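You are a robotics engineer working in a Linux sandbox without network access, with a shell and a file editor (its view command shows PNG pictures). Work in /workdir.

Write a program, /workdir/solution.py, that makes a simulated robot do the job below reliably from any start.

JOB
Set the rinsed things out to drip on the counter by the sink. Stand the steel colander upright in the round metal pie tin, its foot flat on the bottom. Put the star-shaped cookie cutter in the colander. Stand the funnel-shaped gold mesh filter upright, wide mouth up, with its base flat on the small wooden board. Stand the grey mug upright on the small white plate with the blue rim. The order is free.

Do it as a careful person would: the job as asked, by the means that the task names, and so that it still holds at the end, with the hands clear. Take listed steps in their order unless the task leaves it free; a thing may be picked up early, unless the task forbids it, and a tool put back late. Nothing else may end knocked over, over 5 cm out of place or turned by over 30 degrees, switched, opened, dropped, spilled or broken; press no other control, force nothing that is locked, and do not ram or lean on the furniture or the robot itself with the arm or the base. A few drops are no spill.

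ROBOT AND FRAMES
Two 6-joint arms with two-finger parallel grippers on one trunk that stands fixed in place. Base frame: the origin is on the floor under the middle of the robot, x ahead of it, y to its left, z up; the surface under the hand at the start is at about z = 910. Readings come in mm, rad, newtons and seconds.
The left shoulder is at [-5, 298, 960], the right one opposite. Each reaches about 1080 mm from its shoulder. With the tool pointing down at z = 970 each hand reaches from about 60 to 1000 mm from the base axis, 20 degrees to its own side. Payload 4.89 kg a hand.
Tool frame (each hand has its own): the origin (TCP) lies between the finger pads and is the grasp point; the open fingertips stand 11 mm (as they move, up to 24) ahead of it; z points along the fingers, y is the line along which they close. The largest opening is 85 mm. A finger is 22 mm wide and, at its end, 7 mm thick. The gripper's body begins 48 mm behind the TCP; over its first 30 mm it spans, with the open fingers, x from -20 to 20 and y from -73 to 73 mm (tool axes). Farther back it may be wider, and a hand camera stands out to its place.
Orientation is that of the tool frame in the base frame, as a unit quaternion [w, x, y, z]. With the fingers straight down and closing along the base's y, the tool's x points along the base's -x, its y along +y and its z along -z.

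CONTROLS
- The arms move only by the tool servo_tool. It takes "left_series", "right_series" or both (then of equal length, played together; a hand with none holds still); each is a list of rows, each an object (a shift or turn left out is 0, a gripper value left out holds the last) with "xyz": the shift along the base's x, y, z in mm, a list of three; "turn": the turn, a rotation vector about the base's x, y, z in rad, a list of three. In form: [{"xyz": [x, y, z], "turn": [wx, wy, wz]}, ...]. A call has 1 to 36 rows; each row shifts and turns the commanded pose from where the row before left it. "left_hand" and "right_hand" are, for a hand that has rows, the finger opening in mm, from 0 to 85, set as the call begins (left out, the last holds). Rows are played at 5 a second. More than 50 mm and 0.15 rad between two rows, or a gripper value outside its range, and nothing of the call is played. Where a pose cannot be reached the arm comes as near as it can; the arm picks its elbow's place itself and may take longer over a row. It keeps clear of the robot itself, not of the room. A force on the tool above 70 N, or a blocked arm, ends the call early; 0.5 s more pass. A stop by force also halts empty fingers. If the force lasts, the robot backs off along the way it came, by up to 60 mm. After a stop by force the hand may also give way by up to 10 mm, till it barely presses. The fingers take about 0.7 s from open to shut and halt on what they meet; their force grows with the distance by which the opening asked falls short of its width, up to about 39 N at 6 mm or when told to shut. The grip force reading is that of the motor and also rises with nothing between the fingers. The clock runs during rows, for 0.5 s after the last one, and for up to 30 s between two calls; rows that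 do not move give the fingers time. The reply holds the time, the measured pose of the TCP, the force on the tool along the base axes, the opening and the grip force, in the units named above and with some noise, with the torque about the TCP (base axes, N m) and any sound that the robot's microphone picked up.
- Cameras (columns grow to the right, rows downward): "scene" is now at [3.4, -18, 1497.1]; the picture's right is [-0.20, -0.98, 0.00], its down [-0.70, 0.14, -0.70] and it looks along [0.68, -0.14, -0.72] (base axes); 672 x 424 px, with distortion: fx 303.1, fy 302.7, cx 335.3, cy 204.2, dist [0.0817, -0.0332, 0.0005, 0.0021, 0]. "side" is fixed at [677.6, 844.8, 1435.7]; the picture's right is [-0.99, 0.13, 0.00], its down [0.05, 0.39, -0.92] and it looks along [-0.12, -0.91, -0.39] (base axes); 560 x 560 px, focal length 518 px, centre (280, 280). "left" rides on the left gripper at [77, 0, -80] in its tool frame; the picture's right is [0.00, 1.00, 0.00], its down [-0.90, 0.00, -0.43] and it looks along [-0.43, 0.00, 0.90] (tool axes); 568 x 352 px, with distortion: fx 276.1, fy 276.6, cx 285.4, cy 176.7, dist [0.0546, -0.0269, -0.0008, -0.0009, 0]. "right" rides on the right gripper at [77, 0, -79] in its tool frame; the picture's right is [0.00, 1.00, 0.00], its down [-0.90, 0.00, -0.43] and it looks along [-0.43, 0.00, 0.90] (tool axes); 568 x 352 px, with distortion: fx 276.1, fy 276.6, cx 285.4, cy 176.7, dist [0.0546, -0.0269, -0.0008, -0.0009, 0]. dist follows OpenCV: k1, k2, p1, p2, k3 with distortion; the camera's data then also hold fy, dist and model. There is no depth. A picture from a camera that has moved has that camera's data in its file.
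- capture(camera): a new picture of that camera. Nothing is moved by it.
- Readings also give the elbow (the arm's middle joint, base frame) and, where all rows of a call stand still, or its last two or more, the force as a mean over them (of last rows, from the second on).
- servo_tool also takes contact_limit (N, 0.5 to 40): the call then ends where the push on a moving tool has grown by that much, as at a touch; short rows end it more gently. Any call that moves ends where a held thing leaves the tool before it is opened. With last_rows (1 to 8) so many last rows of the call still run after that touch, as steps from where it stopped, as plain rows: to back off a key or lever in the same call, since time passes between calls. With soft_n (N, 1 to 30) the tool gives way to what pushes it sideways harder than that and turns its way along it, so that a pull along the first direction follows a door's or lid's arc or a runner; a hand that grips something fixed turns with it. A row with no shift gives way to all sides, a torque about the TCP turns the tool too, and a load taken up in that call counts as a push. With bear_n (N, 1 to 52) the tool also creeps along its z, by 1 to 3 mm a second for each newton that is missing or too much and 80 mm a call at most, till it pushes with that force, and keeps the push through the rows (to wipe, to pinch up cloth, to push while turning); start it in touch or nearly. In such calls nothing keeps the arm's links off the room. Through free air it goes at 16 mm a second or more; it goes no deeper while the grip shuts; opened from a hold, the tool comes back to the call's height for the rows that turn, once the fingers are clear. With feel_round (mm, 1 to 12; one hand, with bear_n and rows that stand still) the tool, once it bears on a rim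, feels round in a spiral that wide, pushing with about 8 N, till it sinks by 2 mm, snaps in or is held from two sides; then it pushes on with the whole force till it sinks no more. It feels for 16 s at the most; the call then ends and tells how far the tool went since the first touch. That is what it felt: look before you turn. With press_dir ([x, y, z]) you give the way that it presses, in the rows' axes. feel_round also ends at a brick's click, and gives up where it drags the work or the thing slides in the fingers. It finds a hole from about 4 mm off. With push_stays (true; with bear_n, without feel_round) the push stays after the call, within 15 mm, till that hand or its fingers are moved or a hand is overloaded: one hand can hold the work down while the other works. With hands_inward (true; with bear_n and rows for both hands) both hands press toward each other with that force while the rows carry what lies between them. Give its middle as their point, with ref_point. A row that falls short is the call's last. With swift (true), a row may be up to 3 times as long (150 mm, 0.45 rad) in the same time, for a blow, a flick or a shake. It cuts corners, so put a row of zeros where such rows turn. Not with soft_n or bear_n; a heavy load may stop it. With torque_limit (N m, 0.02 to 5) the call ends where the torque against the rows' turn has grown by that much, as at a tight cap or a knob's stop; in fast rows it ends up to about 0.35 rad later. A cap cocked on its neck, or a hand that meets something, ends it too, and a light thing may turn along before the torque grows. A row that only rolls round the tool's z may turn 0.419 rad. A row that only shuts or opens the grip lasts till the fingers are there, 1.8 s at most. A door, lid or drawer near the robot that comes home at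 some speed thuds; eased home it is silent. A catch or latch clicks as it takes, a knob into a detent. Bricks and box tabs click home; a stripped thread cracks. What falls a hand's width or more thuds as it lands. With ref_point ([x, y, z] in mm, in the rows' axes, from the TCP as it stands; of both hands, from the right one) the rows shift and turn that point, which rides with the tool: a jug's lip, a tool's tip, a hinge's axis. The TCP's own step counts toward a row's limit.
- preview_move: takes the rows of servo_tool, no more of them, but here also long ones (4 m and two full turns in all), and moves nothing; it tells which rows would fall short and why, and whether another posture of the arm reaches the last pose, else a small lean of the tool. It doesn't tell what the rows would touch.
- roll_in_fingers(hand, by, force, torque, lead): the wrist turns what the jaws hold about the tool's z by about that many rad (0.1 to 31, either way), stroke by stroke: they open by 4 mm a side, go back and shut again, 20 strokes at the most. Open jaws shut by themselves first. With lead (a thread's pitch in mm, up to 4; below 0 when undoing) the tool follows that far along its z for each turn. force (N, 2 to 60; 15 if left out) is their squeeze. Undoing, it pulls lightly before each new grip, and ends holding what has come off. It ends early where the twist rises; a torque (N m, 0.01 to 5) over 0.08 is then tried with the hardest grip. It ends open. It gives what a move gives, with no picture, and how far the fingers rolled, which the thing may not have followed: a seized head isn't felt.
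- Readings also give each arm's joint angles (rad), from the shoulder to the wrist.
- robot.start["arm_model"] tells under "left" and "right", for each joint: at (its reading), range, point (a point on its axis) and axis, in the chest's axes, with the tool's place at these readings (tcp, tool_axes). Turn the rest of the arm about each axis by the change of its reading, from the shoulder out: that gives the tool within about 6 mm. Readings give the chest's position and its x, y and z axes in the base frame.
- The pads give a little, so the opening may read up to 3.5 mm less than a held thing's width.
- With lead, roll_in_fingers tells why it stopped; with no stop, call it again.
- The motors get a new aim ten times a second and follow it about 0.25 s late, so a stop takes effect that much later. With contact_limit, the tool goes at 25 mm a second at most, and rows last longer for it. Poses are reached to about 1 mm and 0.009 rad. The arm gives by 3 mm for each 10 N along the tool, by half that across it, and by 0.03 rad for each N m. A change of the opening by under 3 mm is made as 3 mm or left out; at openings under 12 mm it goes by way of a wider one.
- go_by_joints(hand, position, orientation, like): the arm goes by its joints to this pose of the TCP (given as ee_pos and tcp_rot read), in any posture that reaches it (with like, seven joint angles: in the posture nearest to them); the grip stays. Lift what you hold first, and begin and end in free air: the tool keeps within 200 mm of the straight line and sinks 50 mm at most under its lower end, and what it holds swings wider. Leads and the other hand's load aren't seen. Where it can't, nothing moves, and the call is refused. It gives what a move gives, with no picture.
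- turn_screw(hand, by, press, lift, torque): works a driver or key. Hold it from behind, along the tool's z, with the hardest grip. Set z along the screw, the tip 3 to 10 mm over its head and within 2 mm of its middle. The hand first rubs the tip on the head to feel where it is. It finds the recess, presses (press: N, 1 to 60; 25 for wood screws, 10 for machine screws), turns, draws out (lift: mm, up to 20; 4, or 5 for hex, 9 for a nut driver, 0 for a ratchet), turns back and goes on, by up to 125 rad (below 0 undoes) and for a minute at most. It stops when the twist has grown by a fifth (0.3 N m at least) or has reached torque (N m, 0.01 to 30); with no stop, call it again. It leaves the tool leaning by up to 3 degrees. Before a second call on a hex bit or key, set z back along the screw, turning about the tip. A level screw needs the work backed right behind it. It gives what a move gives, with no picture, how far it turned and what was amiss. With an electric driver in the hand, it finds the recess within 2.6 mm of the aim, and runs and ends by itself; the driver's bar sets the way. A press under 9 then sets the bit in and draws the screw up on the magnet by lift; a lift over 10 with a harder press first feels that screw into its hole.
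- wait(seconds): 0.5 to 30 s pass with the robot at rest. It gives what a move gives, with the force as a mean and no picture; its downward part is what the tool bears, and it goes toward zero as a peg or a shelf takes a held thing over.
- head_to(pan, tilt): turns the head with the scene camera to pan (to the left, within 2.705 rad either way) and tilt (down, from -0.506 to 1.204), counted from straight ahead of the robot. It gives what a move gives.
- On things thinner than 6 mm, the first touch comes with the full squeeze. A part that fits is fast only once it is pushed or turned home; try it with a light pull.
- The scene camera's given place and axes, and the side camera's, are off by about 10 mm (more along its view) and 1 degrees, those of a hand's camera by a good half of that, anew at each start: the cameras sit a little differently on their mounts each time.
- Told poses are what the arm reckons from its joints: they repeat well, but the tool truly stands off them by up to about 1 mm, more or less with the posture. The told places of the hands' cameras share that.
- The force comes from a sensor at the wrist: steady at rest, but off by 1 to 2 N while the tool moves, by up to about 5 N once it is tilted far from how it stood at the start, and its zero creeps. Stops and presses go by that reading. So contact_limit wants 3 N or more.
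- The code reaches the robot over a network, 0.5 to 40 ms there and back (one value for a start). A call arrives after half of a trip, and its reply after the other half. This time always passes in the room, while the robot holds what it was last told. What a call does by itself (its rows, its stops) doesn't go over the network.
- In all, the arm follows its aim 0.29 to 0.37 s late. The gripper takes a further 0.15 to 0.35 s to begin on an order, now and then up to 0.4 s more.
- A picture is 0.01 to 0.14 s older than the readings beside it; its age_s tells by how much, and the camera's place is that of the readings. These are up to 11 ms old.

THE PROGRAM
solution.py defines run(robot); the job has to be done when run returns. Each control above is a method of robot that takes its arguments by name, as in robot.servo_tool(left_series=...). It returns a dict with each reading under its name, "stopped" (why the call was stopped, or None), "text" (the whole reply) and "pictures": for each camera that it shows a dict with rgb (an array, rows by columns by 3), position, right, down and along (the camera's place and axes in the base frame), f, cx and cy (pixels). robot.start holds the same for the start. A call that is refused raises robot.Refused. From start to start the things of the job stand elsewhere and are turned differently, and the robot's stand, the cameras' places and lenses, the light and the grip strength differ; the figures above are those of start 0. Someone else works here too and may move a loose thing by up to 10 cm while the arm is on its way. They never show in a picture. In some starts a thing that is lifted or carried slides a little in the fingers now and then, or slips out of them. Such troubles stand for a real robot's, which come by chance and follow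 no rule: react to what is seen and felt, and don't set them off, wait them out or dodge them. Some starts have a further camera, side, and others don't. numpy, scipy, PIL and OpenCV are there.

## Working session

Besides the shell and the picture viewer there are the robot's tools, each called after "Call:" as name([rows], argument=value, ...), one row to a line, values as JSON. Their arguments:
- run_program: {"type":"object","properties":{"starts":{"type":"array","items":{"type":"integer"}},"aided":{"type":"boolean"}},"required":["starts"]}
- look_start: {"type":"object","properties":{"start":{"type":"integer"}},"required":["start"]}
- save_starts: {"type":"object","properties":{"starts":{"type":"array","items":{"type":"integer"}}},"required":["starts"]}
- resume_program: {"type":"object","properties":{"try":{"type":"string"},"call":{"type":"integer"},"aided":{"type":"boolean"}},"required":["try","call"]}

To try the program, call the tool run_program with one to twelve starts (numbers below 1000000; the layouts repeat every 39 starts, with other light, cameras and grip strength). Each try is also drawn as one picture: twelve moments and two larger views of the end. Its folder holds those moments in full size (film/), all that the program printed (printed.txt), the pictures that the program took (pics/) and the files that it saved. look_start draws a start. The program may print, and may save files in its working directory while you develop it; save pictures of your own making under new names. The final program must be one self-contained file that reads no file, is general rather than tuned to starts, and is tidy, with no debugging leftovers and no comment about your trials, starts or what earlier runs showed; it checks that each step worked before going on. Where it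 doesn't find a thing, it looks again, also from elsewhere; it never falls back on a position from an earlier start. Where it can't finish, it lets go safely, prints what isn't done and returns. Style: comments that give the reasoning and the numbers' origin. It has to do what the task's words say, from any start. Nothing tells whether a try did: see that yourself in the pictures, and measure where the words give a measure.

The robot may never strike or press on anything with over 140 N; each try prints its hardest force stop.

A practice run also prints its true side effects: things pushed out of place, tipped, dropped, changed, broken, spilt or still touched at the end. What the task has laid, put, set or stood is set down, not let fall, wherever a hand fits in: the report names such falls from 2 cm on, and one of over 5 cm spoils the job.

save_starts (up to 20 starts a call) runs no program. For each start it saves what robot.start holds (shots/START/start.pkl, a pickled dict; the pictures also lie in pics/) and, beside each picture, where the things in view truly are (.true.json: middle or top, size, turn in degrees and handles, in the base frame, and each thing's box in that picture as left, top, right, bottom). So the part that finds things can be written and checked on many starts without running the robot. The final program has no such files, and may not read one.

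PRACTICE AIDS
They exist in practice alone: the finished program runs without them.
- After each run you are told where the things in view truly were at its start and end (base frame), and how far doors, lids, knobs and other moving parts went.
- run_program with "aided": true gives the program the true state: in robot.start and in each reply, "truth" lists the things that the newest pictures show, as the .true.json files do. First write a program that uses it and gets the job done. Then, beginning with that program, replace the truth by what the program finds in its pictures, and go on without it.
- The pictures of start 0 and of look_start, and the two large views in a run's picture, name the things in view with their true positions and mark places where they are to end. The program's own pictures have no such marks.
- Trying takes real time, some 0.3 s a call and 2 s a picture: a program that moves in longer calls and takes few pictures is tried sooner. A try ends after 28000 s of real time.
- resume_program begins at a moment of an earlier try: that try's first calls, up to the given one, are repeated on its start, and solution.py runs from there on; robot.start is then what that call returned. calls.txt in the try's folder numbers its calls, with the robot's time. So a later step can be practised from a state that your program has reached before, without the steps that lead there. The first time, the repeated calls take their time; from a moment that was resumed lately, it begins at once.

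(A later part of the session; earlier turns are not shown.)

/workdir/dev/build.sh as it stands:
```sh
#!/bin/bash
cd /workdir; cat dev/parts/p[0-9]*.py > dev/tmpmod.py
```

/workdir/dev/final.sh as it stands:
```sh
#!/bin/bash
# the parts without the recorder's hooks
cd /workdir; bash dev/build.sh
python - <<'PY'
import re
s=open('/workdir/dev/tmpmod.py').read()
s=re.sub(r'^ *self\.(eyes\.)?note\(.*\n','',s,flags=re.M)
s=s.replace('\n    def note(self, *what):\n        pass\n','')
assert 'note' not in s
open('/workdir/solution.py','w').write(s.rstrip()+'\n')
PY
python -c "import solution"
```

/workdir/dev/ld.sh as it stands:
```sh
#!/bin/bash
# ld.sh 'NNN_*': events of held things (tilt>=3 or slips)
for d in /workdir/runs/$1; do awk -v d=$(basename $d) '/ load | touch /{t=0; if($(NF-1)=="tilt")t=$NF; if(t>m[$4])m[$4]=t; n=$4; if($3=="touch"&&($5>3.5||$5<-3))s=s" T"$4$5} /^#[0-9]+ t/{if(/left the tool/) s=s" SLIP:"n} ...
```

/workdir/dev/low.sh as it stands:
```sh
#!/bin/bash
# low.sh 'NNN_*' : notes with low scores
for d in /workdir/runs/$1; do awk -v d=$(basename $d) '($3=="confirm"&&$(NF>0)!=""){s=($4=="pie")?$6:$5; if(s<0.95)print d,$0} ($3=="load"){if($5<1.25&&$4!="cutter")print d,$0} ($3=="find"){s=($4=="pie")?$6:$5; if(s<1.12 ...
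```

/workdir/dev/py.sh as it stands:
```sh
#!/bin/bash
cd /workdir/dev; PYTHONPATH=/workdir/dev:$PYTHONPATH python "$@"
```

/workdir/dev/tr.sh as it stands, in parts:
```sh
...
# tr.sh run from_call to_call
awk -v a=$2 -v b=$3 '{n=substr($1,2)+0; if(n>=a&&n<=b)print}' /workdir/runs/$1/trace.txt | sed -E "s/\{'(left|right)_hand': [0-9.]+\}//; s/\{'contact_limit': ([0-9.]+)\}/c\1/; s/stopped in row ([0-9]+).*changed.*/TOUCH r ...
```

Call:
run_program(starts=[53,69,70,71,72,73,74,75,76,77,78,79], aided=true)

```text
start 53: the program ran to its end; ended at 281 s after 156 calls; force stops 0; side effects: none; picture: runs/022_start53/film.png
truly, at the start (base frame, mm): mesh filter cone middle [792.0, -301.0, 945.0], turned -97.0 degrees; small board middle [817.0, -566.0, 916.0], turned -78.0 degrees; colander middle [526.0, -138.0, 972.0], turned -83.0 degrees; pie tin middle [540.0, -520.0, 927.0], turned -90.0 degrees; star cookie cutter middle [440.0, -690.0, 920.0], turned -166.0 degrees; grey mug middle [898.0, 106.0, 969.0], turned 80.0 degrees; side plate middle [795.0, -102.0, 918.0], turned 71.0 degrees
truly, at the end (base frame, mm): mesh filter cone middle [818.0, -564.0, 957.0], turned -96.0 degrees; small board middle [817.0, -566.0, 916.0], turned -78.0 degrees; colander middle [539.0, -522.0, 976.0], turned -78.0 degrees; pie tin middle [540.0, -520.0, 927.0], turned -90.0 degrees; star cookie cutter middle [538.0, -523.0, 946.0], turned -159.0 degrees; grey mug middle [797.0, -84.0, 965.0], turned 80.0 degrees; side plate middle [795.0, -102.0, 918.0], turned 71.0 degrees; dishwasher start button middle [381.0, -150.0, 775.0], slid to -0.0 (shut 0.0, open 2.0); dishwasher dial middle [372.0, -535.0, 762.0], turned to -0.0 degrees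 (shut 0.0, open 210.0)
truly, parts that move: dishwasher start button slides from 0 (shut) to 2 (open) mm: -0 at the start, -0 to -0 on the way, -0 at the end; dishwasher dial turns from 0 (shut) to 210 (open) degrees: -0 at the start, -0 to -0 on the way, -0 at the end; faucet spout turns from 0 (shut) to 95 (open) degrees: 0 at the start, 0 to 0 on the way, 0 at the end; cold tap turns from 0 (shut) to 80 (open) degrees: 0 at the start, 0 to 0 on the way, 0 at the end; hot tap turns from 0 (shut) to 80 (open) degrees: 0 at the start, 0 to 0 on the way, 0 at the end; sink light switch turns from -18 (shut) to 18 (open) degrees: -18 at the start, -18 to -18 on the way, -18 at the end; disposal switch turns from -18 (shut) to 18 (open) degrees: -18 at the start, -18 to -18 on the way, -18 at the end; microwave door turns from 0 (shut) to 100 (open) degrees: 0 at the start, 0 to 0 on the way, 0 at the end
what the right hand held has slipped out; looking again

start 69: the program ran to its end; ended at 245 s after 140 calls; force stops 0; side effects: none; picture: runs/022_start69/film.png
truly, at the start (base frame, mm): mesh filter cone middle [750.0, -170.0, 945.0], turned -90.0 degrees; small board middle [750.0, -370.0, 916.0], turned 0.0 degrees; colander middle [500.0, -63.0, 972.0], turned 77.0 degrees; pie tin middle [516.0, -463.0, 927.0], turned -52.0 degrees; star cookie cutter middle [863.0, -538.0, 920.0], turned -133.0 degrees; grey mug middle [897.0, 285.0, 969.0], turned 140.0 degrees; side plate middle [825.0, 1.0, 918.0], turned 82.0 degrees
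truly, at the end (base frame, mm): mesh filter cone middle [751.0, -370.0, 957.0], turned -86.0 degrees; small board middle [750.0, -370.0, 916.0], turned 0.0 degrees; colander middle [515.0, -462.0, 976.0], turned 80.0 degrees; pie tin middle [516.0, -463.0, 927.0], turned -52.0 degrees; star cookie cutter middle [514.0, -465.0, 946.0], turned -131.0 degrees; grey mug middle [812.0, 13.0, 965.0], turned 139.0 degrees; side plate middle [825.0, 1.0, 918.0], turned 82.0 degrees; dishwasher dial middle [372.0, -385.0, 762.0], turned to -0.0 degrees (shut 0.0, open 210.0)
truly, parts that move: dishwasher dial turns from 0 (shut) to 210 (open) degrees: -0 at the start, -0 to -0 on the way, -0 at the end; faucet spout turns from 0 (shut) to 95 (open) degrees: 0 at the start, 0 to 0 on the way, 0 at the end; cold tap turns from 0 (shut) to 80 (open) degrees: 0 at the start, 0 to 0 on the way, 0 at the end; hot tap turns from 0 (shut) to 80 (open) degrees: 0 at the start, 0 to 0 on the way, 0 at the end; sink light switch turns from -18 (shut) to 18 (open) degrees: -18 at the start, -18 to -18 on the way, -18 at the end; disposal switch turns from -18 (shut) to 18 (open) degrees: -18 at the start, -18 to -18 on the way, -18 at the end; dishwasher start button slides from 0 (shut) to 2 (open) mm: -0 at the start, -0 to -0 on the way, -0 at the end; microwave door turns from 0 (shut) to 100 (open) degrees: 0 at the start, 0 to 0 on the way, 0 at the end

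start 70: the program ran to its end; ended at 215 s after 125 calls; force stops 0; side effects: none; picture: runs/022_start70/film.png
truly, at the start (base frame, mm): mesh filter cone middle [786.0, -186.0, 945.0], turned 28.0 degrees; small board middle [824.0, -419.0, 916.0], turned 163.0 degrees; colander middle [493.0, -35.0, 972.0], turned 122.0 degrees; pie tin middle [452.0, -389.0, 927.0], turned -6.0 degrees; star cookie cutter middle [671.0, -440.0, 920.0], turned -43.0 degrees; grey mug middle [894.0, 216.0, 969.0], turned 110.0 degrees; side plate middle [846.0, 16.0, 918.0], turned -165.0 degrees; microwave door middle [563.0, -754.0, 1051.0], turned to 0.0 degrees (shut 0.0, open 100.0)
truly, at the end (base frame, mm): mesh filter cone middle [825.0, -418.0, 957.0], turned 25.0 degrees; small board middle [824.0, -419.0, 916.0], turned 163.0 degrees; colander middle [452.0, -389.0, 976.0], turned 124.0 degrees; pie tin middle [452.0, -389.0, 927.0], turned -6.0 degrees; star cookie cutter middle [453.0, -389.0, 946.0], turned -24.0 degrees; grey mug middle [851.0, 34.0, 965.0], turned 78.0 degrees; side plate middle [846.0, 16.0, 918.0], turned -165.0 degrees; dishwasher dial middle [372.0, -385.0, 762.0], turned to 0.0 degrees (shut 0.0, open 210.0)
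truly, parts that move: microwave door turns from 0 (shut) to 100 (open) degrees: 0 at the start, 0 to 0 on the way, 0 at the end; dishwasher dial turns from 0 (shut) to 210 (open) degrees: 0 at the start, 0 to 0 on the way, 0 at the end; faucet spout turns from 0 (shut) to 95 (open) degrees: 0 at the start, 0 to 0 on the way, 0 at the end; cold tap turns from 0 (shut) to 80 (open) degrees: 0 at the start, 0 to 0 on the way, 0 at the end; sink light switch turns from -18 (shut) to 18 (open) degrees: -18 at the start, -18 to -18 on the way, -18 at the end; disposal switch turns from -18 (shut) to 18 (open) degrees: -18 at the start, -18 to -18 on the way, -18 at the end; dishwasher start button slides from 0 (shut) to 2 (open) mm: -0 at the start, -0 to -0 on the way, -0 at the end; microwave turntable turns from 0 (shut) to 90 (open) degrees: 0 at the start, 0 to 0 on the way, 0 at the end

start 71: the program ran to its end; ended at 255 s after 142 calls; force stops 0; side effects: none; picture: runs/022_start71/film.png
truly, at the start (base frame, mm): mesh filter cone middle [661.0, -214.0, 945.0], turned 21.0 degrees; small board middle [669.0, -447.0, 916.0], turned 0.0 degrees; colander middle [399.0, 9.0, 972.0], turned 167.0 degrees; pie tin middle [427.0, -340.0, 927.0], turned 88.0 degrees; star cookie cutter middle [511.0, -547.0, 920.0], turned -101.0 degrees; grey mug middle [794.0, 222.0, 969.0], turned 110.0 degrees; side plate middle [745.0, -45.0, 918.0], turned 93.0 degrees
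truly, at the end (base frame, mm): mesh filter cone middle [670.0, -447.0, 957.0], turned 68.0 degrees; small board middle [669.0, -447.0, 916.0], turned 0.0 degrees; colander middle [427.0, -340.0, 976.0], turned 169.0 degrees; pie tin middle [427.0, -340.0, 927.0], turned 88.0 degrees; star cookie cutter middle [425.0, -343.0, 946.0], turned -102.0 degrees; grey mug middle [738.0, -28.0, 965.0], turned 110.0 degrees; side plate middle [745.0, -45.0, 918.0], turned 93.0 degrees; dishwasher dial middle [272.0, -385.0, 762.0], turned to -0.0 degrees (shut 0.0, open 210.0); microwave door middle [463.0, -754.0, 1051.0], turned to 0.0 degrees (shut 0.0, open 100.0)
truly, parts that move: dishwasher dial turns from 0 (shut) to 210 (open) degrees: -0 at the start, -0 to -0 on the way, -0 at the end; microwave door turns from 0 (shut) to 100 (open) degrees: 0 at the start, 0 to 0 on the way, 0 at the end; faucet spout turns from 0 (shut) to 95 (open) degrees: 0 at the start, 0 to 0 on the way, 0 at the end; cold tap turns from 0 (shut) to 80 (open) degrees: 0 at the start, 0 to 0 on the way, 0 at the end; sink light switch turns from -18 (shut) to 18 (open) degrees: -18 at the start, -18 to -18 on the way, -18 at the end; disposal switch turns from -18 (shut) to 18 (open) degrees: -18 at the start, -18 to -18 on the way, -18 at the end; dishwasher start button slides from 0 (shut) to 2 (open) mm: -0 at the start, -0 to -0 on the way, -0 at the end; microwave turntable turns from 0 (shut) to 90 (open) degrees: 0 at the start, 0 to 0 on the way, 0 at the end
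the cutter is not seen where it should be; looking again

start 72: the program ran to its end; ended at 249 s after 146 calls; force stops 0; side effects: none; picture: runs/022_start72/film.png
truly, at the start (base frame, mm): mesh filter cone middle [703.0, -271.0, 945.0], turned -73.0 degrees; small board middle [788.0, -474.0, 916.0], turned -69.0 degrees; colander middle [429.0, -75.0, 972.0], turned 73.0 degrees; pie tin middle [440.0, -397.0, 927.0], turned 1.0 degrees; star cookie cutter middle [556.0, -597.0, 920.0], turned -52.0 degrees; grey mug middle [852.0, 196.0, 969.0], turned -107.0 degrees; side plate middle [767.0, -8.0, 918.0], turned 163.0 degrees
truly, at the end (base frame, mm): mesh filter cone middle [786.0, -475.0, 957.0], turned -120.0 degrees; small board middle [788.0, -474.0, 916.0], turned -69.0 degrees; colander middle [440.0, -399.0, 976.0], turned 92.0 degrees; pie tin middle [440.0, -397.0, 927.0], turned 1.0 degrees; star cookie cutter middle [445.0, -401.0, 946.0], turned -32.0 degrees; grey mug middle [763.0, -25.0, 965.0], turned -106.0 degrees; side plate middle [767.0, -8.0, 918.0], turned 163.0 degrees; dishwasher dial middle [322.0, -435.0, 762.0], turned to -0.0 degrees (shut 0.0, open 210.0)
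truly, parts that move: dishwasher dial turns from 0 (shut) to 210 (open) degrees: -0 at the start, -0 to -0 on the way, -0 at the end; faucet spout turns from 0 (shut) to 95 (open) degrees: 0 at the start, 0 to 0 on the way, 0 at the end; cold tap turns from 0 (shut) to 80 (open) degrees: 0 at the start, 0 to 0 on the way, 0 at the end; hot tap turns from 0 (shut) to 80 (open) degrees: 0 at the start, 0 to 0 on the way, 0 at the end; sink light switch turns from -18 (shut) to 18 (open) degrees: -18 at the start, -18 to -18 on the way, -18 at the end; disposal switch turns from -18 (shut) to 18 (open) degrees: -18 at the start, -18 to -18 on the way, -18 at the end; dishwasher start button slides from 0 (shut) to 2 (open) mm: -0 at the start, -0 to -0 on the way, -0 at the end; microwave door turns from 0 (shut) to 100 (open) degrees: 0 at the start, 0 to 0 on the way, 0 at the end
what the left hand held has slipped out; looking again

start 73: the program ran to its end; ended at 252 s after 140 calls; force stops 0; side effects: none; picture: runs/022_start73/film.png
truly, at the start (base frame, mm): mesh filter cone middle [692.0, -160.0, 945.0], turned 167.0 degrees; small board middle [709.0, -355.0, 916.0], turned -121.0 degrees; colander middle [417.0, -45.0, 972.0], turned -10.0 degrees; pie tin middle [351.0, -331.0, 927.0], turned 88.0 degrees; star cookie cutter middle [635.0, -541.0, 920.0], turned 98.0 degrees; grey mug middle [794.0, 235.0, 969.0], turned 110.0 degrees; side plate middle [680.0, 10.0, 918.0], turned -90.0 degrees; glass cabinet right door middle [574.0, -421.0, 1677.0], turned to 0.0 degrees (shut 0.0, open 105.0)
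truly, at the end (base frame, mm): mesh filter cone middle [712.0, -350.0, 957.0], turned -176.0 degrees; small board middle [709.0, -355.0, 916.0], turned -121.0 degrees; colander middle [352.0, -334.0, 976.0], turned -10.0 degrees; pie tin middle [351.0, -331.0, 927.0], turned 88.0 degrees; star cookie cutter middle [351.0, -334.0, 946.0], turned 143.0 degrees; grey mug middle [673.0, 25.0, 965.0], turned 109.0 degrees; side plate middle [680.0, 10.0, 918.0], turned -90.0 degrees; dishwasher dial middle [272.0, -385.0, 762.0], turned to -0.0 degrees (shut 0.0, open 210.0); microwave door middle [463.0, -754.0, 1051.0], turned to 0.0 degrees (shut 0.0, open 100.0)
truly, parts that move: glass cabinet right door turns from 0 (shut) to 105 (open) degrees: 0 at the start, 0 to 0 on the way, 0 at the end; dishwasher dial turns from 0 (shut) to 210 (open) degrees: -0 at the start, -0 to -0 on the way, -0 at the end; microwave door turns from 0 (shut) to 100 (open) degrees: 0 at the start, 0 to 0 on the way, 0 at the end; faucet spout turns from 0 (shut) to 95 (open) degrees: 0 at the start, 0 to 0 on the way, 0 at the end; cold tap turns from 0 (shut) to 80 (open) degrees: 0 at the start, 0 to 0 on the way, 0 at the end; sink light switch turns from -18 (shut) to 18 (open) degrees: -18 at the start, -18 to -18 on the way, -18 at the end; disposal switch turns from -18 (shut) to 18 (open) degrees: -18 at the start, -18 to -18 on the way, -18 at the end; dishwasher start button slides from 0 (shut) to 2 (open) mm: -0 at the start, -0 to -0 on the way, -0 at the end
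the cutter is not seen where it should be; looking again

start 74: the program ran to its end; ended at 225 s after 131 calls; force stops 0; side effects: none; picture: runs/022_start74/film.png
truly, at the start (base frame, mm): mesh filter cone middle [696.0, -235.0, 945.0], turned 5.0 degrees; small board middle [751.0, -465.0, 916.0], turned 161.0 degrees; colander middle [454.0, -12.0, 972.0], turned -167.0 degrees; pie tin middle [411.0, -346.0, 927.0], turned 7.0 degrees; star cookie cutter middle [585.0, -400.0, 920.0], turned 125.0 degrees; grey mug middle [834.0, 232.0, 969.0], turned -106.0 degrees; side plate middle [824.0, -40.0, 918.0], turned -91.0 degrees; glass cabinet right door middle [624.0, -421.0, 1677.0], turned to 0.0 degrees (shut 0.0, open 105.0)
truly, at the end (base frame, mm): mesh filter cone middle [753.0, -465.0, 957.0], turned 2.0 degrees; small board middle [751.0, -465.0, 916.0], turned 161.0 degrees; colander middle [412.0, -348.0, 976.0], turned -170.0 degrees; pie tin middle [411.0, -346.0, 927.0], turned 7.0 degrees; star cookie cutter middle [410.0, -346.0, 946.0], turned 126.0 degrees; grey mug middle [818.0, -57.0, 965.0], turned -110.0 degrees; side plate middle [824.0, -40.0, 918.0], turned -91.0 degrees; dishwasher dial middle [322.0, -385.0, 762.0], turned to -0.0 degrees (shut 0.0, open 210.0)
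truly, parts that move: glass cabinet right door turns from 0 (shut) to 105 (open) degrees: 0 at the start, 0 to 0 on the way, 0 at the end; dishwasher dial turns from 0 (shut) to 210 (open) degrees: -0 at the start, -0 to -0 on the way, -0 at the end; faucet spout turns from 0 (shut) to 95 (open) degrees: 0 at the start, 0 to 0 on the way, 0 at the end; cold tap turns from 0 (shut) to 80 (open) degrees: 0 at the start, 0 to 0 on the way, 0 at the end; hot tap turns from 0 (shut) to 80 (open) degrees: 0 at the start, 0 to 0 on the way, 0 at the end; sink light switch turns from -18 (shut) to 18 (open) degrees: -18 at the start, -18 to -18 on the way, -18 at the end; disposal switch turns from -18 (shut) to 18 (open) degrees: -18 at the start, -18 to -18 on the way, -18 at the end; dishwasher start button slides from 0 (shut) to 2 (open) mm: -0 at the start, -0 to -0 on the way, -0 at the end
the cutter is not seen where it should be; looking again

start 75: the program ran to its end; ended at 237 s after 138 calls; force stops 0; side effects: none; picture: runs/022_start75/film.png
truly, at the start (base frame, mm): mesh filter cone middle [678.0, -183.0, 945.0], turned 89.0 degrees; small board middle [724.0, -395.0, 916.0], turned 41.0 degrees; colander middle [394.0, -90.0, 972.0], turned -172.0 degrees; pie tin middle [440.0, -370.0, 927.0], turned -90.0 degrees; star cookie cutter middle [436.0, -535.0, 920.0], turned 135.0 degrees; grey mug middle [794.0, 257.0, 969.0], turned 110.0 degrees; side plate middle [714.0, 36.0, 918.0], turned -1.0 degrees; microwave door middle [463.0, -754.0, 1051.0], turned to 0.0 degrees (shut 0.0, open 100.0)
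truly, at the end (base frame, mm): mesh filter cone middle [724.0, -393.0, 957.0], turned 117.0 degrees; small board middle [724.0, -395.0, 916.0], turned 41.0 degrees; colander middle [440.0, -374.0, 976.0], turned -176.0 degrees; pie tin middle [440.0, -370.0, 927.0], turned -90.0 degrees; star cookie cutter middle [439.0, -371.0, 946.0], turned 129.0 degrees; grey mug middle [704.0, 50.0, 965.0], turned 125.0 degrees; side plate middle [714.0, 36.0, 918.0], turned -1.0 degrees; dishwasher dial middle [272.0, -385.0, 762.0], turned to -0.0 degrees (shut 0.0, open 210.0); microwave door middle [463.0, -754.0, 1051.0], turned to 0.0 degrees (shut 0.0, open 100.0)
truly, parts that move: microwave door turns from 0 (shut) to 100 (open) degrees: 0 at the start, 0 to 0 on the way, 0 at the end; dishwasher dial turns from 0 (shut) to 210 (open) degrees: -0 at the start, -0 to -0 on the way, -0 at the end; faucet spout turns from 0 (shut) to 95 (open) degrees: 0 at the start, 0 to 0 on the way, 0 at the end; cold tap turns from 0 (shut) to 80 (open) degrees: 0 at the start, 0 to 0 on the way, 0 at the end; hot tap turns from 0 (shut) to 80 (open) degrees: 0 at the start, 0 to 0 on the way, 0 at the end; sink light switch turns from -18 (shut) to 18 (open) degrees: -18 at the start, -18 to -18 on the way, -18 at the end; disposal switch turns from -18 (shut) to 18 (open) degrees: -18 at the start, -18 to -18 on the way, -18 at the end; dishwasher start button slides from 0 (shut) to 2 (open) mm: -0 at the start, -0 to -0 on the way, -0 at the end
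the cutter is not seen where it should be; looking again

start 76: the program ran to its end; ended at 250 s after 142 calls; force stops 0; side effects: none; picture: runs/022_start76/film.png
truly, at the start (base frame, mm): mesh filter cone middle [762.0, -154.0, 945.0], turned -16.0 degrees; small board middle [848.0, -392.0, 916.0], turned -173.0 degrees; colander middle [481.0, -37.0, 972.0], turned 172.0 degrees; pie tin middle [573.0, -361.0, 927.0], turned -101.0 degrees; star cookie cutter middle [523.0, -546.0, 920.0], turned -159.0 degrees; grey mug middle [895.0, 243.0, 969.0], turned -50.0 degrees; side plate middle [765.0, 67.0, 918.0], turned 7.0 degrees
truly, at the end (base frame, mm): mesh filter cone middle [844.0, -394.0, 957.0], turned -11.0 degrees; small board middle [848.0, -392.0, 916.0], turned -173.0 degrees; colander middle [573.0, -362.0, 976.0], turned 171.0 degrees; pie tin middle [573.0, -361.0, 927.0], turned -101.0 degrees; star cookie cutter middle [570.0, -364.0, 946.0], turned -161.0 degrees; grey mug middle [773.0, 49.0, 965.0], turned -66.0 degrees; side plate middle [765.0, 67.0, 918.0], turned 7.0 degrees; dishwasher dial middle [372.0, -385.0, 762.0], turned to -0.0 degrees (shut 0.0, open 210.0)
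truly, parts that move: dishwasher dial turns from 0 (shut) to 210 (open) degrees: -0 at the start, -0 to -0 on the way, -0 at the end; faucet spout turns from 0 (shut) to 95 (open) degrees: 0 at the start, 0 to 0 on the way, 0 at the end; cold tap turns from 0 (shut) to 80 (open) degrees: 0 at the start, 0 to 0 on the way, 0 at the end; hot tap turns from 0 (shut) to 80 (open) degrees: 0 at the start, 0 to 0 on the way, 0 at the end; sink light switch turns from -18 (shut) to 18 (open) degrees: -18 at the start, -18 to -18 on the way, -18 at the end; disposal switch turns from -18 (shut) to 18 (open) degrees: -18 at the start, -18 to -18 on the way, -18 at the end; dishwasher start button slides from 0 (shut) to 2 (open) mm: -0 at the start, -0 to -0 on the way, -0 at the end; microwave door turns from 0 (shut) to 100 (open) degrees: 0 at the start, 0 to 0 on the way, 0 at the end

start 77: the program ran to its end; ended at 203 s after 122 calls; force stops 0; side effects: none; picture: runs/022_start77/film.png
truly, at the start (base frame, mm): mesh filter cone middle [733.0, -180.0, 945.0], turned 159.0 degrees; small board middle [840.0, -441.0, 916.0], turned -166.0 degrees; colander middle [429.0, -25.0, 972.0], turned -99.0 degrees; pie tin middle [521.0, -330.0, 927.0], turned 1.0 degrees; star cookie cutter middle [397.0, -507.0, 920.0], turned 107.0 degrees; grey mug middle [840.0, 294.0, 969.0], turned -2.0 degrees; side plate middle [719.0, 71.0, 918.0], turned 95.0 degrees; glass cabinet right door middle [624.0, -421.0, 1677.0], turned to 0.0 degrees (shut 0.0, open 105.0)
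truly, at the end (base frame, mm): mesh filter cone middle [838.0, -439.0, 957.0], turned 156.0 degrees; small board middle [840.0, -441.0, 916.0], turned -166.0 degrees; colander middle [520.0, -332.0, 976.0], turned -97.0 degrees; pie tin middle [521.0, -330.0, 927.0], turned 1.0 degrees; star cookie cutter middle [518.0, -330.0, 946.0], turned 110.0 degrees; grey mug middle [738.0, 70.0, 965.0], turned -3.0 degrees; side plate middle [719.0, 71.0, 918.0], turned 95.0 degrees; dishwasher dial middle [322.0, -385.0, 762.0], turned to -0.0 degrees (shut 0.0, open 210.0)
truly, parts that move: glass cabinet right door turns from 0 (shut) to 105 (open) degrees: 0 at the start, 0 to 0 on the way, 0 at the end; dishwasher dial turns from 0 (shut) to 210 (open) degrees: -0 at the start, -0 to -0 on the way, -0 at the end; faucet spout turns from 0 (shut) to 95 (open) degrees: 0 at the start, 0 to 0 on the way, 0 at the end; cold tap turns from 0 (shut) to 80 (open) degrees: 0 at the start, 0 to 0 on the way, 0 at the end; hot tap turns from 0 (shut) to 80 (open) degrees: 0 at the start, 0 to 0 on the way, 0 at the end; sink light switch turns from -18 (shut) to 18 (open) degrees: -18 at the start, -18 to -18 on the way, -18 at the end; disposal switch turns from -18 (shut) to 18 (open) degrees: -18 at the start, -18 to -18 on the way, -18 at the end; dishwasher start button slides from 0 (shut) to 2 (open) mm: -0 at the start, -0 to -0 on the way, -0 at the end

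start 78: the program ran to its end; ended at 231 s after 137 calls; force stops 0; side effects: none; picture: runs/022_start78/film.png
truly, at the start (base frame, mm): mesh filter cone middle [720.0, -169.0, 945.0], turned -91.0 degrees; small board middle [754.0, -344.0, 916.0], turned 67.0 degrees; colander middle [445.0, -13.0, 972.0], turned 51.0 degrees; pie tin middle [490.0, -370.0, 927.0], turned -90.0 degrees; star cookie cutter middle [780.0, -504.0, 920.0], turned 143.0 degrees; grey mug middle [859.0, 283.0, 969.0], turned -103.0 degrees; side plate middle [792.0, 7.0, 918.0], turned -109.0 degrees
truly, at the end (base frame, mm): mesh filter cone middle [755.0, -342.0, 957.0], turned -63.0 degrees; small board middle [754.0, -344.0, 916.0], turned 67.0 degrees; colander middle [490.0, -373.0, 976.0], turned 48.0 degrees; pie tin middle [490.0, -370.0, 927.0], turned -90.0 degrees; star cookie cutter middle [488.0, -373.0, 946.0], turned 141.0 degrees; grey mug middle [787.0, -8.0, 965.0], turned -113.0 degrees; side plate middle [792.0, 7.0, 918.0], turned -109.0 degrees; dishwasher dial middle [322.0, -385.0, 762.0], turned to -0.0 degrees (shut 0.0, open 210.0)
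truly, parts that move: dishwasher dial turns from 0 (shut) to 210 (open) degrees: -0 at the start, -0 to -0 on the way, -0 at the end; faucet spout turns from 0 (shut) to 95 (open) degrees: 0 at the start, 0 to 0 on the way, 0 at the end; cold tap turns from 0 (shut) to 80 (open) degrees: 0 at the start, 0 to 0 on the way, 0 at the end; hot tap turns from 0 (shut) to 80 (open) degrees: 0 at the start, 0 to 0 on the way, 0 at the end; sink light switch turns from -18 (shut) to 18 (open) degrees: -18 at the start, -18 to -18 on the way, -18 at the end; disposal switch turns from -18 (shut) to 18 (open) degrees: -18 at the start, -18 to -18 on the way, -18 at the end; dishwasher start button slides from 0 (shut) to 2 (open) mm: -0 at the start, -0 to -0 on the way, -0 at the end; microwave door turns from 0 (shut) to 100 (open) degrees: 0 at the start, 0 to 0 on the way, 0 at the end

start 79: the program ran to its end; ended at 271 s after 151 calls; force stops 0; side effects: none; picture: runs/022_start79/film.png
truly, at the start (base frame, mm): mesh filter cone middle [856.0, -306.0, 945.0], turned 20.0 degrees; small board middle [871.0, -542.0, 916.0], turned 162.0 degrees; colander middle [523.0, -27.0, 972.0], turned -175.0 degrees; pie tin middle [514.0, -350.0, 927.0], turned 170.0 degrees; star cookie cutter middle [691.0, -345.0, 920.0], turned 168.0 degrees; grey mug middle [894.0, 218.0, 969.0], turned 110.0 degrees; side plate middle [810.0, 17.0, 918.0], turned 35.0 degrees
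truly, at the end (base frame, mm): mesh filter cone middle [871.0, -540.0, 957.0], turned 22.0 degrees; small board middle [871.0, -542.0, 916.0], turned 162.0 degrees; colander middle [513.0, -349.0, 976.0], turned -177.0 degrees; pie tin middle [514.0, -350.0, 927.0], turned 170.0 degrees; star cookie cutter middle [537.0, -363.0, 946.0], turned 164.0 degrees; grey mug middle [813.0, 35.0, 965.0], turned 82.0 degrees; side plate middle [810.0, 17.0, 918.0], turned 35.0 degrees; dishwasher dial middle [372.0, -385.0, 762.0], turned to -0.0 degrees (shut 0.0, open 210.0)
truly, parts that move: dishwasher dial turns from 0 (shut) to 210 (open) degrees: -0 at the start, -0 to -0 on the way, -0 at the end; faucet spout turns from 0 (shut) to 95 (open) degrees: 0 at the start, 0 to 0 on the way, 0 at the end; cold tap turns from 0 (shut) to 80 (open) degrees: 0 at the start, 0 to 0 on the way, 0 at the end; hot tap turns from 0 (shut) to 80 (open) degrees: 0 at the start, 0 to 0 on the way, 0 at the end; sink light switch turns from -18 (shut) to 18 (open) degrees: -18 at the start, -18 to -18 on the way, -18 at the end; disposal switch turns from -18 (shut) to 18 (open) degrees: -18 at the start, -18 to -18 on the way, -18 at the end; dishwasher start button slides from 0 (shut) to 2 (open) mm: -0 at the start, -0 to -0 on the way, -0 at the end; microwave door turns from 0 (shut) to 100 (open) degrees: 0 at the start, 0 to 0 on the way, 0 at the end
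the mug is not seen where it should be; looking again
```

```bash
cd /workdir/dev; bash ld.sh '022_*'; bash low.sh '022_*' | cut -c1-140
```

```text
022_start53  SLIP:cutter
022_start69 
022_start70 
022_start71 
022_start72  SLIP:mug colander:3
022_start73  filter:5
022_start74  mug:3
022_start75 
022_start76  Tfilter3.64
022_start77 
022_start78 
022_start79  Tcolander-3.20 mug:3
022_start71 #24 p9 confirm cutter 0.00 yaw 51 err [-22.4 -63.7 0.6] true yaw -102
022_start73 #26 p9 confirm cutter 0.00 yaw 18 err [9.9 -100.9 0.4] true yaw 100
022_start74 #22 p8 confirm cutter 0.00 yaw 88 err [9.6 52.1 0.4] true yaw 127
022_start75 #22 p8 confirm cutter 0.00 yaw 79 err [49.9 -2.8 0.2] true yaw 136
022_start79 #110 p40 confirm mug 0.92 yaw 112 err [0.8 1.9 0.5] true yaw 110
022_start79 #129 p47 confirm cutter 0.34 yaw -11 err [-27.6 13.6 2.6] true yaw 164
```

```bash
cd /workdir/dev; for s in 53 72; do echo == $s; n=$(grep -n "left the tool" ../runs/022_start$s/trace.txt | head -1 | cut -d: -f1); sed -n "$((n-5)),$((n+16))p" ../runs/022_start$s/trace.txt | sed -E "s/\{'(left|right)_hand': [0-9.]+\}//; s/, / /g" | cut -c1-190; done
```

```text
== 53
#39 p17 load cutter 1.00 at [509.4 -248.5 1063.4] yaw 50 lean 0.3 err [2.4 0.4 0.4] true yaw -167 tilt 1
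#40 t73.2 r n8  -> [523.3 -143.3 1089.4] F[-0.1 -0.4 0.4] w51.6  
#41 p18 load cutter 1.00 at [526.2 -137.9 1063.4] yaw 50 lean 0.3 err [2.2 1.1 0.4] true yaw -167 tilt 0
#41 p18 confirm colander 2.09 at [525.2 -138.6 909.4] yaw 96 lean 0.0 err [-0.8 -0.6 -0.1] true yaw -83 tilt 0
#42 t74.6 r n3 {'contact_limit': 4.0} -> [522.0 -144.0 1088.8] F[0.2 -0.2 0.4] w51.6  
#43 t79.5 r n17 {'contact_limit': 4.0} -> [522.0 -143.7 982.2] F[0.6 -0.2 0.5] w26.4 stopped in row 16 (right hand): the held thing left the tool; the commanded pose is now the measured one 
#44 t81.3 r n1  -> [522.0 -143.7 981.8] F[0.4 -0.3 0.9] w76.0  
#45 t84.3 r n9 {'contact_limit': 8.0} -> [525.2 -156.7 1030.8] F[0.3 0.0 0.4] w76.0  
#46 t87.1 r n10  -> [499.2 -183.4 1118.1] F[0.2 -0.2 -0.3] w85.2  
#48 t91.9 r n19  -> [541.2 -171.3 1052.5] F[0.3 -0.1 1.2] w85.2  
#50 t94.4 r n8  -> [486.4 -103.6 1118.5] F[-0.6 -0.3 -1.5] w85.2  
#51 p21 askew cutter 0.90 at [523.7 -128.4 932.3] yaw 53 lean 2.1 err [2.1 1.4 0.3] true yaw -163 tilt 0
#51 p21 find cutter 1.36 at [524.4 -128.8 931.8] yaw 53 lean 0.0 err [2.4 1.2 -0.2] true yaw -163 tilt 0
#51 p21 find colander 1.45 at [525.1 -138.0 909.9] yaw -0 lean 0.0 err [-0.9 -0.0 0.4] true yaw -83 tilt 0
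#51 p21 handle colander 0.24 at [525.1 -138.0 909.9] yaw 96 lean 0.0 err [-0.9 -0.0 0.4] true yaw -83 tilt 0
#52 t111.6 r n17  -> [304.4 -343.8 1118.8] F[0.8 0.6 0.4] w85.2  
#53 t116.2 l n19  -> [539.3 -96.9 1074.7] F[0.0 0.6 0.7] w76.4  
#54 t117.6 l n4  -> [533.8 -112.6 1005.9] F[-0.1 0.4 0.3] w76.4  
#55 p22 confirm cutter 1.18 at [525.6 -129.0 932.4] yaw 53 lean 0.0 err [3.6 1.0 0.4] true yaw -163 tilt 0
#56 t120.6 l n9 {'contact_limit': 4.0} -> [530.9 -126.3 959.0] F[-0.4 0.7 0.9] w76.4  
#57 p23 confirm cutter 1.20 at [525.8 -129.0 932.4] yaw 53 lean 0.0 err [3.8 1.0 0.4] true yaw -163 tilt 0
#58 t122.8 l n1  -> [531.0 -126.2 959.2] F[-0.5 0.5 0.7] w51.6  
== 72
#100 p40 confirm mug 1.34 at [858.3 215.4 921.0] yaw -108 lean 0.0 err [0.5 1.6 -0.5] true yaw -107 tilt 0
#101 t159.5 l n8 {'contact_limit': 4.0} -> [832.6 241.7 1023.5] F[-0.4 -0.2 -0.2] w34.0  
#102 p41 confirm mug 1.53 at [858.3 215.4 921.0] yaw -111 lean 0.0 err [-0.4 2.0 -0.5] true yaw -107 tilt 0
#103 t161.0 l n1  -> [832.6 241.7 1023.5] F[-0.2 0.0 -0.2] w7.6  
#104 p42 load mug 2.48 at [859.1 216.0 921.1] yaw -111 lean 0.3 err [-0.8 2.4 -0.5] true yaw -106 tilt 0
#105 t162.8 l n5  -> [833.1 242.0 1045.0] F[-0.5 0.1 -0.7] w0.0 stopped in row 5 (left hand): the held thing left the tool; the commanded pose is now the measured one 
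#106 t164.3 l n1  -> [833.0 242.0 1045.1] F[-0.4 0.0 -0.8] w34.0  
#107 t166.9 l n8 {'contact_limit': 8.0} -> [804.8 225.9 1075.4] F[-0.1 0.0 -1.0] w34.0  
#108 t171.5 l n19  -> [769.6 204.0 1153.3] F[0.2 -0.6 -0.9] w85.3  
#110 t176.4 l n20  -> [781.8 219.8 1118.1] F[0.0 -0.7 -0.2] w85.3  
#111 t181.0 l n20  -> [791.7 237.6 1086.9] F[0.7 -0.6 -0.5] w85.3  
#113 t182.8 l n5  -> [765.0 232.2 1150.0] F[0.5 -0.5 -0.8] w85.3  
#114 p45 askew mug 1.32 at [858.1 221.6 920.9] yaw 2 lean 0.3 err [25.0 19.5 -0.6] true yaw -106 tilt 0
#114 p45 find mug 1.55 at [857.9 222.0 920.6] yaw -0 lean 0.0 err [24.6 19.0 -0.9] true yaw -106 tilt 0
#114 p45 handle mug 0.78 at [857.9 222.0 920.6] yaw -107 lean 0.0 err [0.5 1.1 -0.9] true yaw -106 tilt 0
#114 p45 handle mug 0.78 at [857.9 222.0 920.6] yaw -107 lean 0.0 err [0.5 1.1 -0.9] true yaw -106 tilt 0
#115 t197.7 l n20  -> [812.4 251.8 1053.8] F[0.2 -0.7 -0.6] w34.4  
#116 p46 confirm mug 1.47 at [858.8 222.2 921.0] yaw -109 lean 0.0 err [0.8 1.5 -0.5] true yaw -106 tilt 0
#117 t199.0 l n3 {'contact_limit': 4.0} -> [814.2 254.5 1054.5] F[0.0 -0.7 -0.9] w34.4  
#118 t201.7 l n8 {'contact_limit': 4.0} -> [847.2 256.8 1023.9] F[-0.4 -0.3 -0.8] w34.4  
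#119 p47 confirm mug 1.61 at [859.0 222.4 921.1] yaw -109 lean 0.0 err [0.9 1.7 -0.4] true yaw -106 tilt 0
#120 t203.2 l n1  -> [847.2 256.6 1023.8] F[-0.5 -0.8 -0.6] w7.6  
```

```bash
cd /workdir && bash dev/final.sh && wc -l solution.py && grep -c "note\|pickle\|truth" solution.py; cd dev && ./py.sh unused.py; ls /workdir/runs | tail -5
```

```text
2226 solution.py
0
unused arg covers radius
022_start75
022_start76
022_start77
022_start78
022_start79
```

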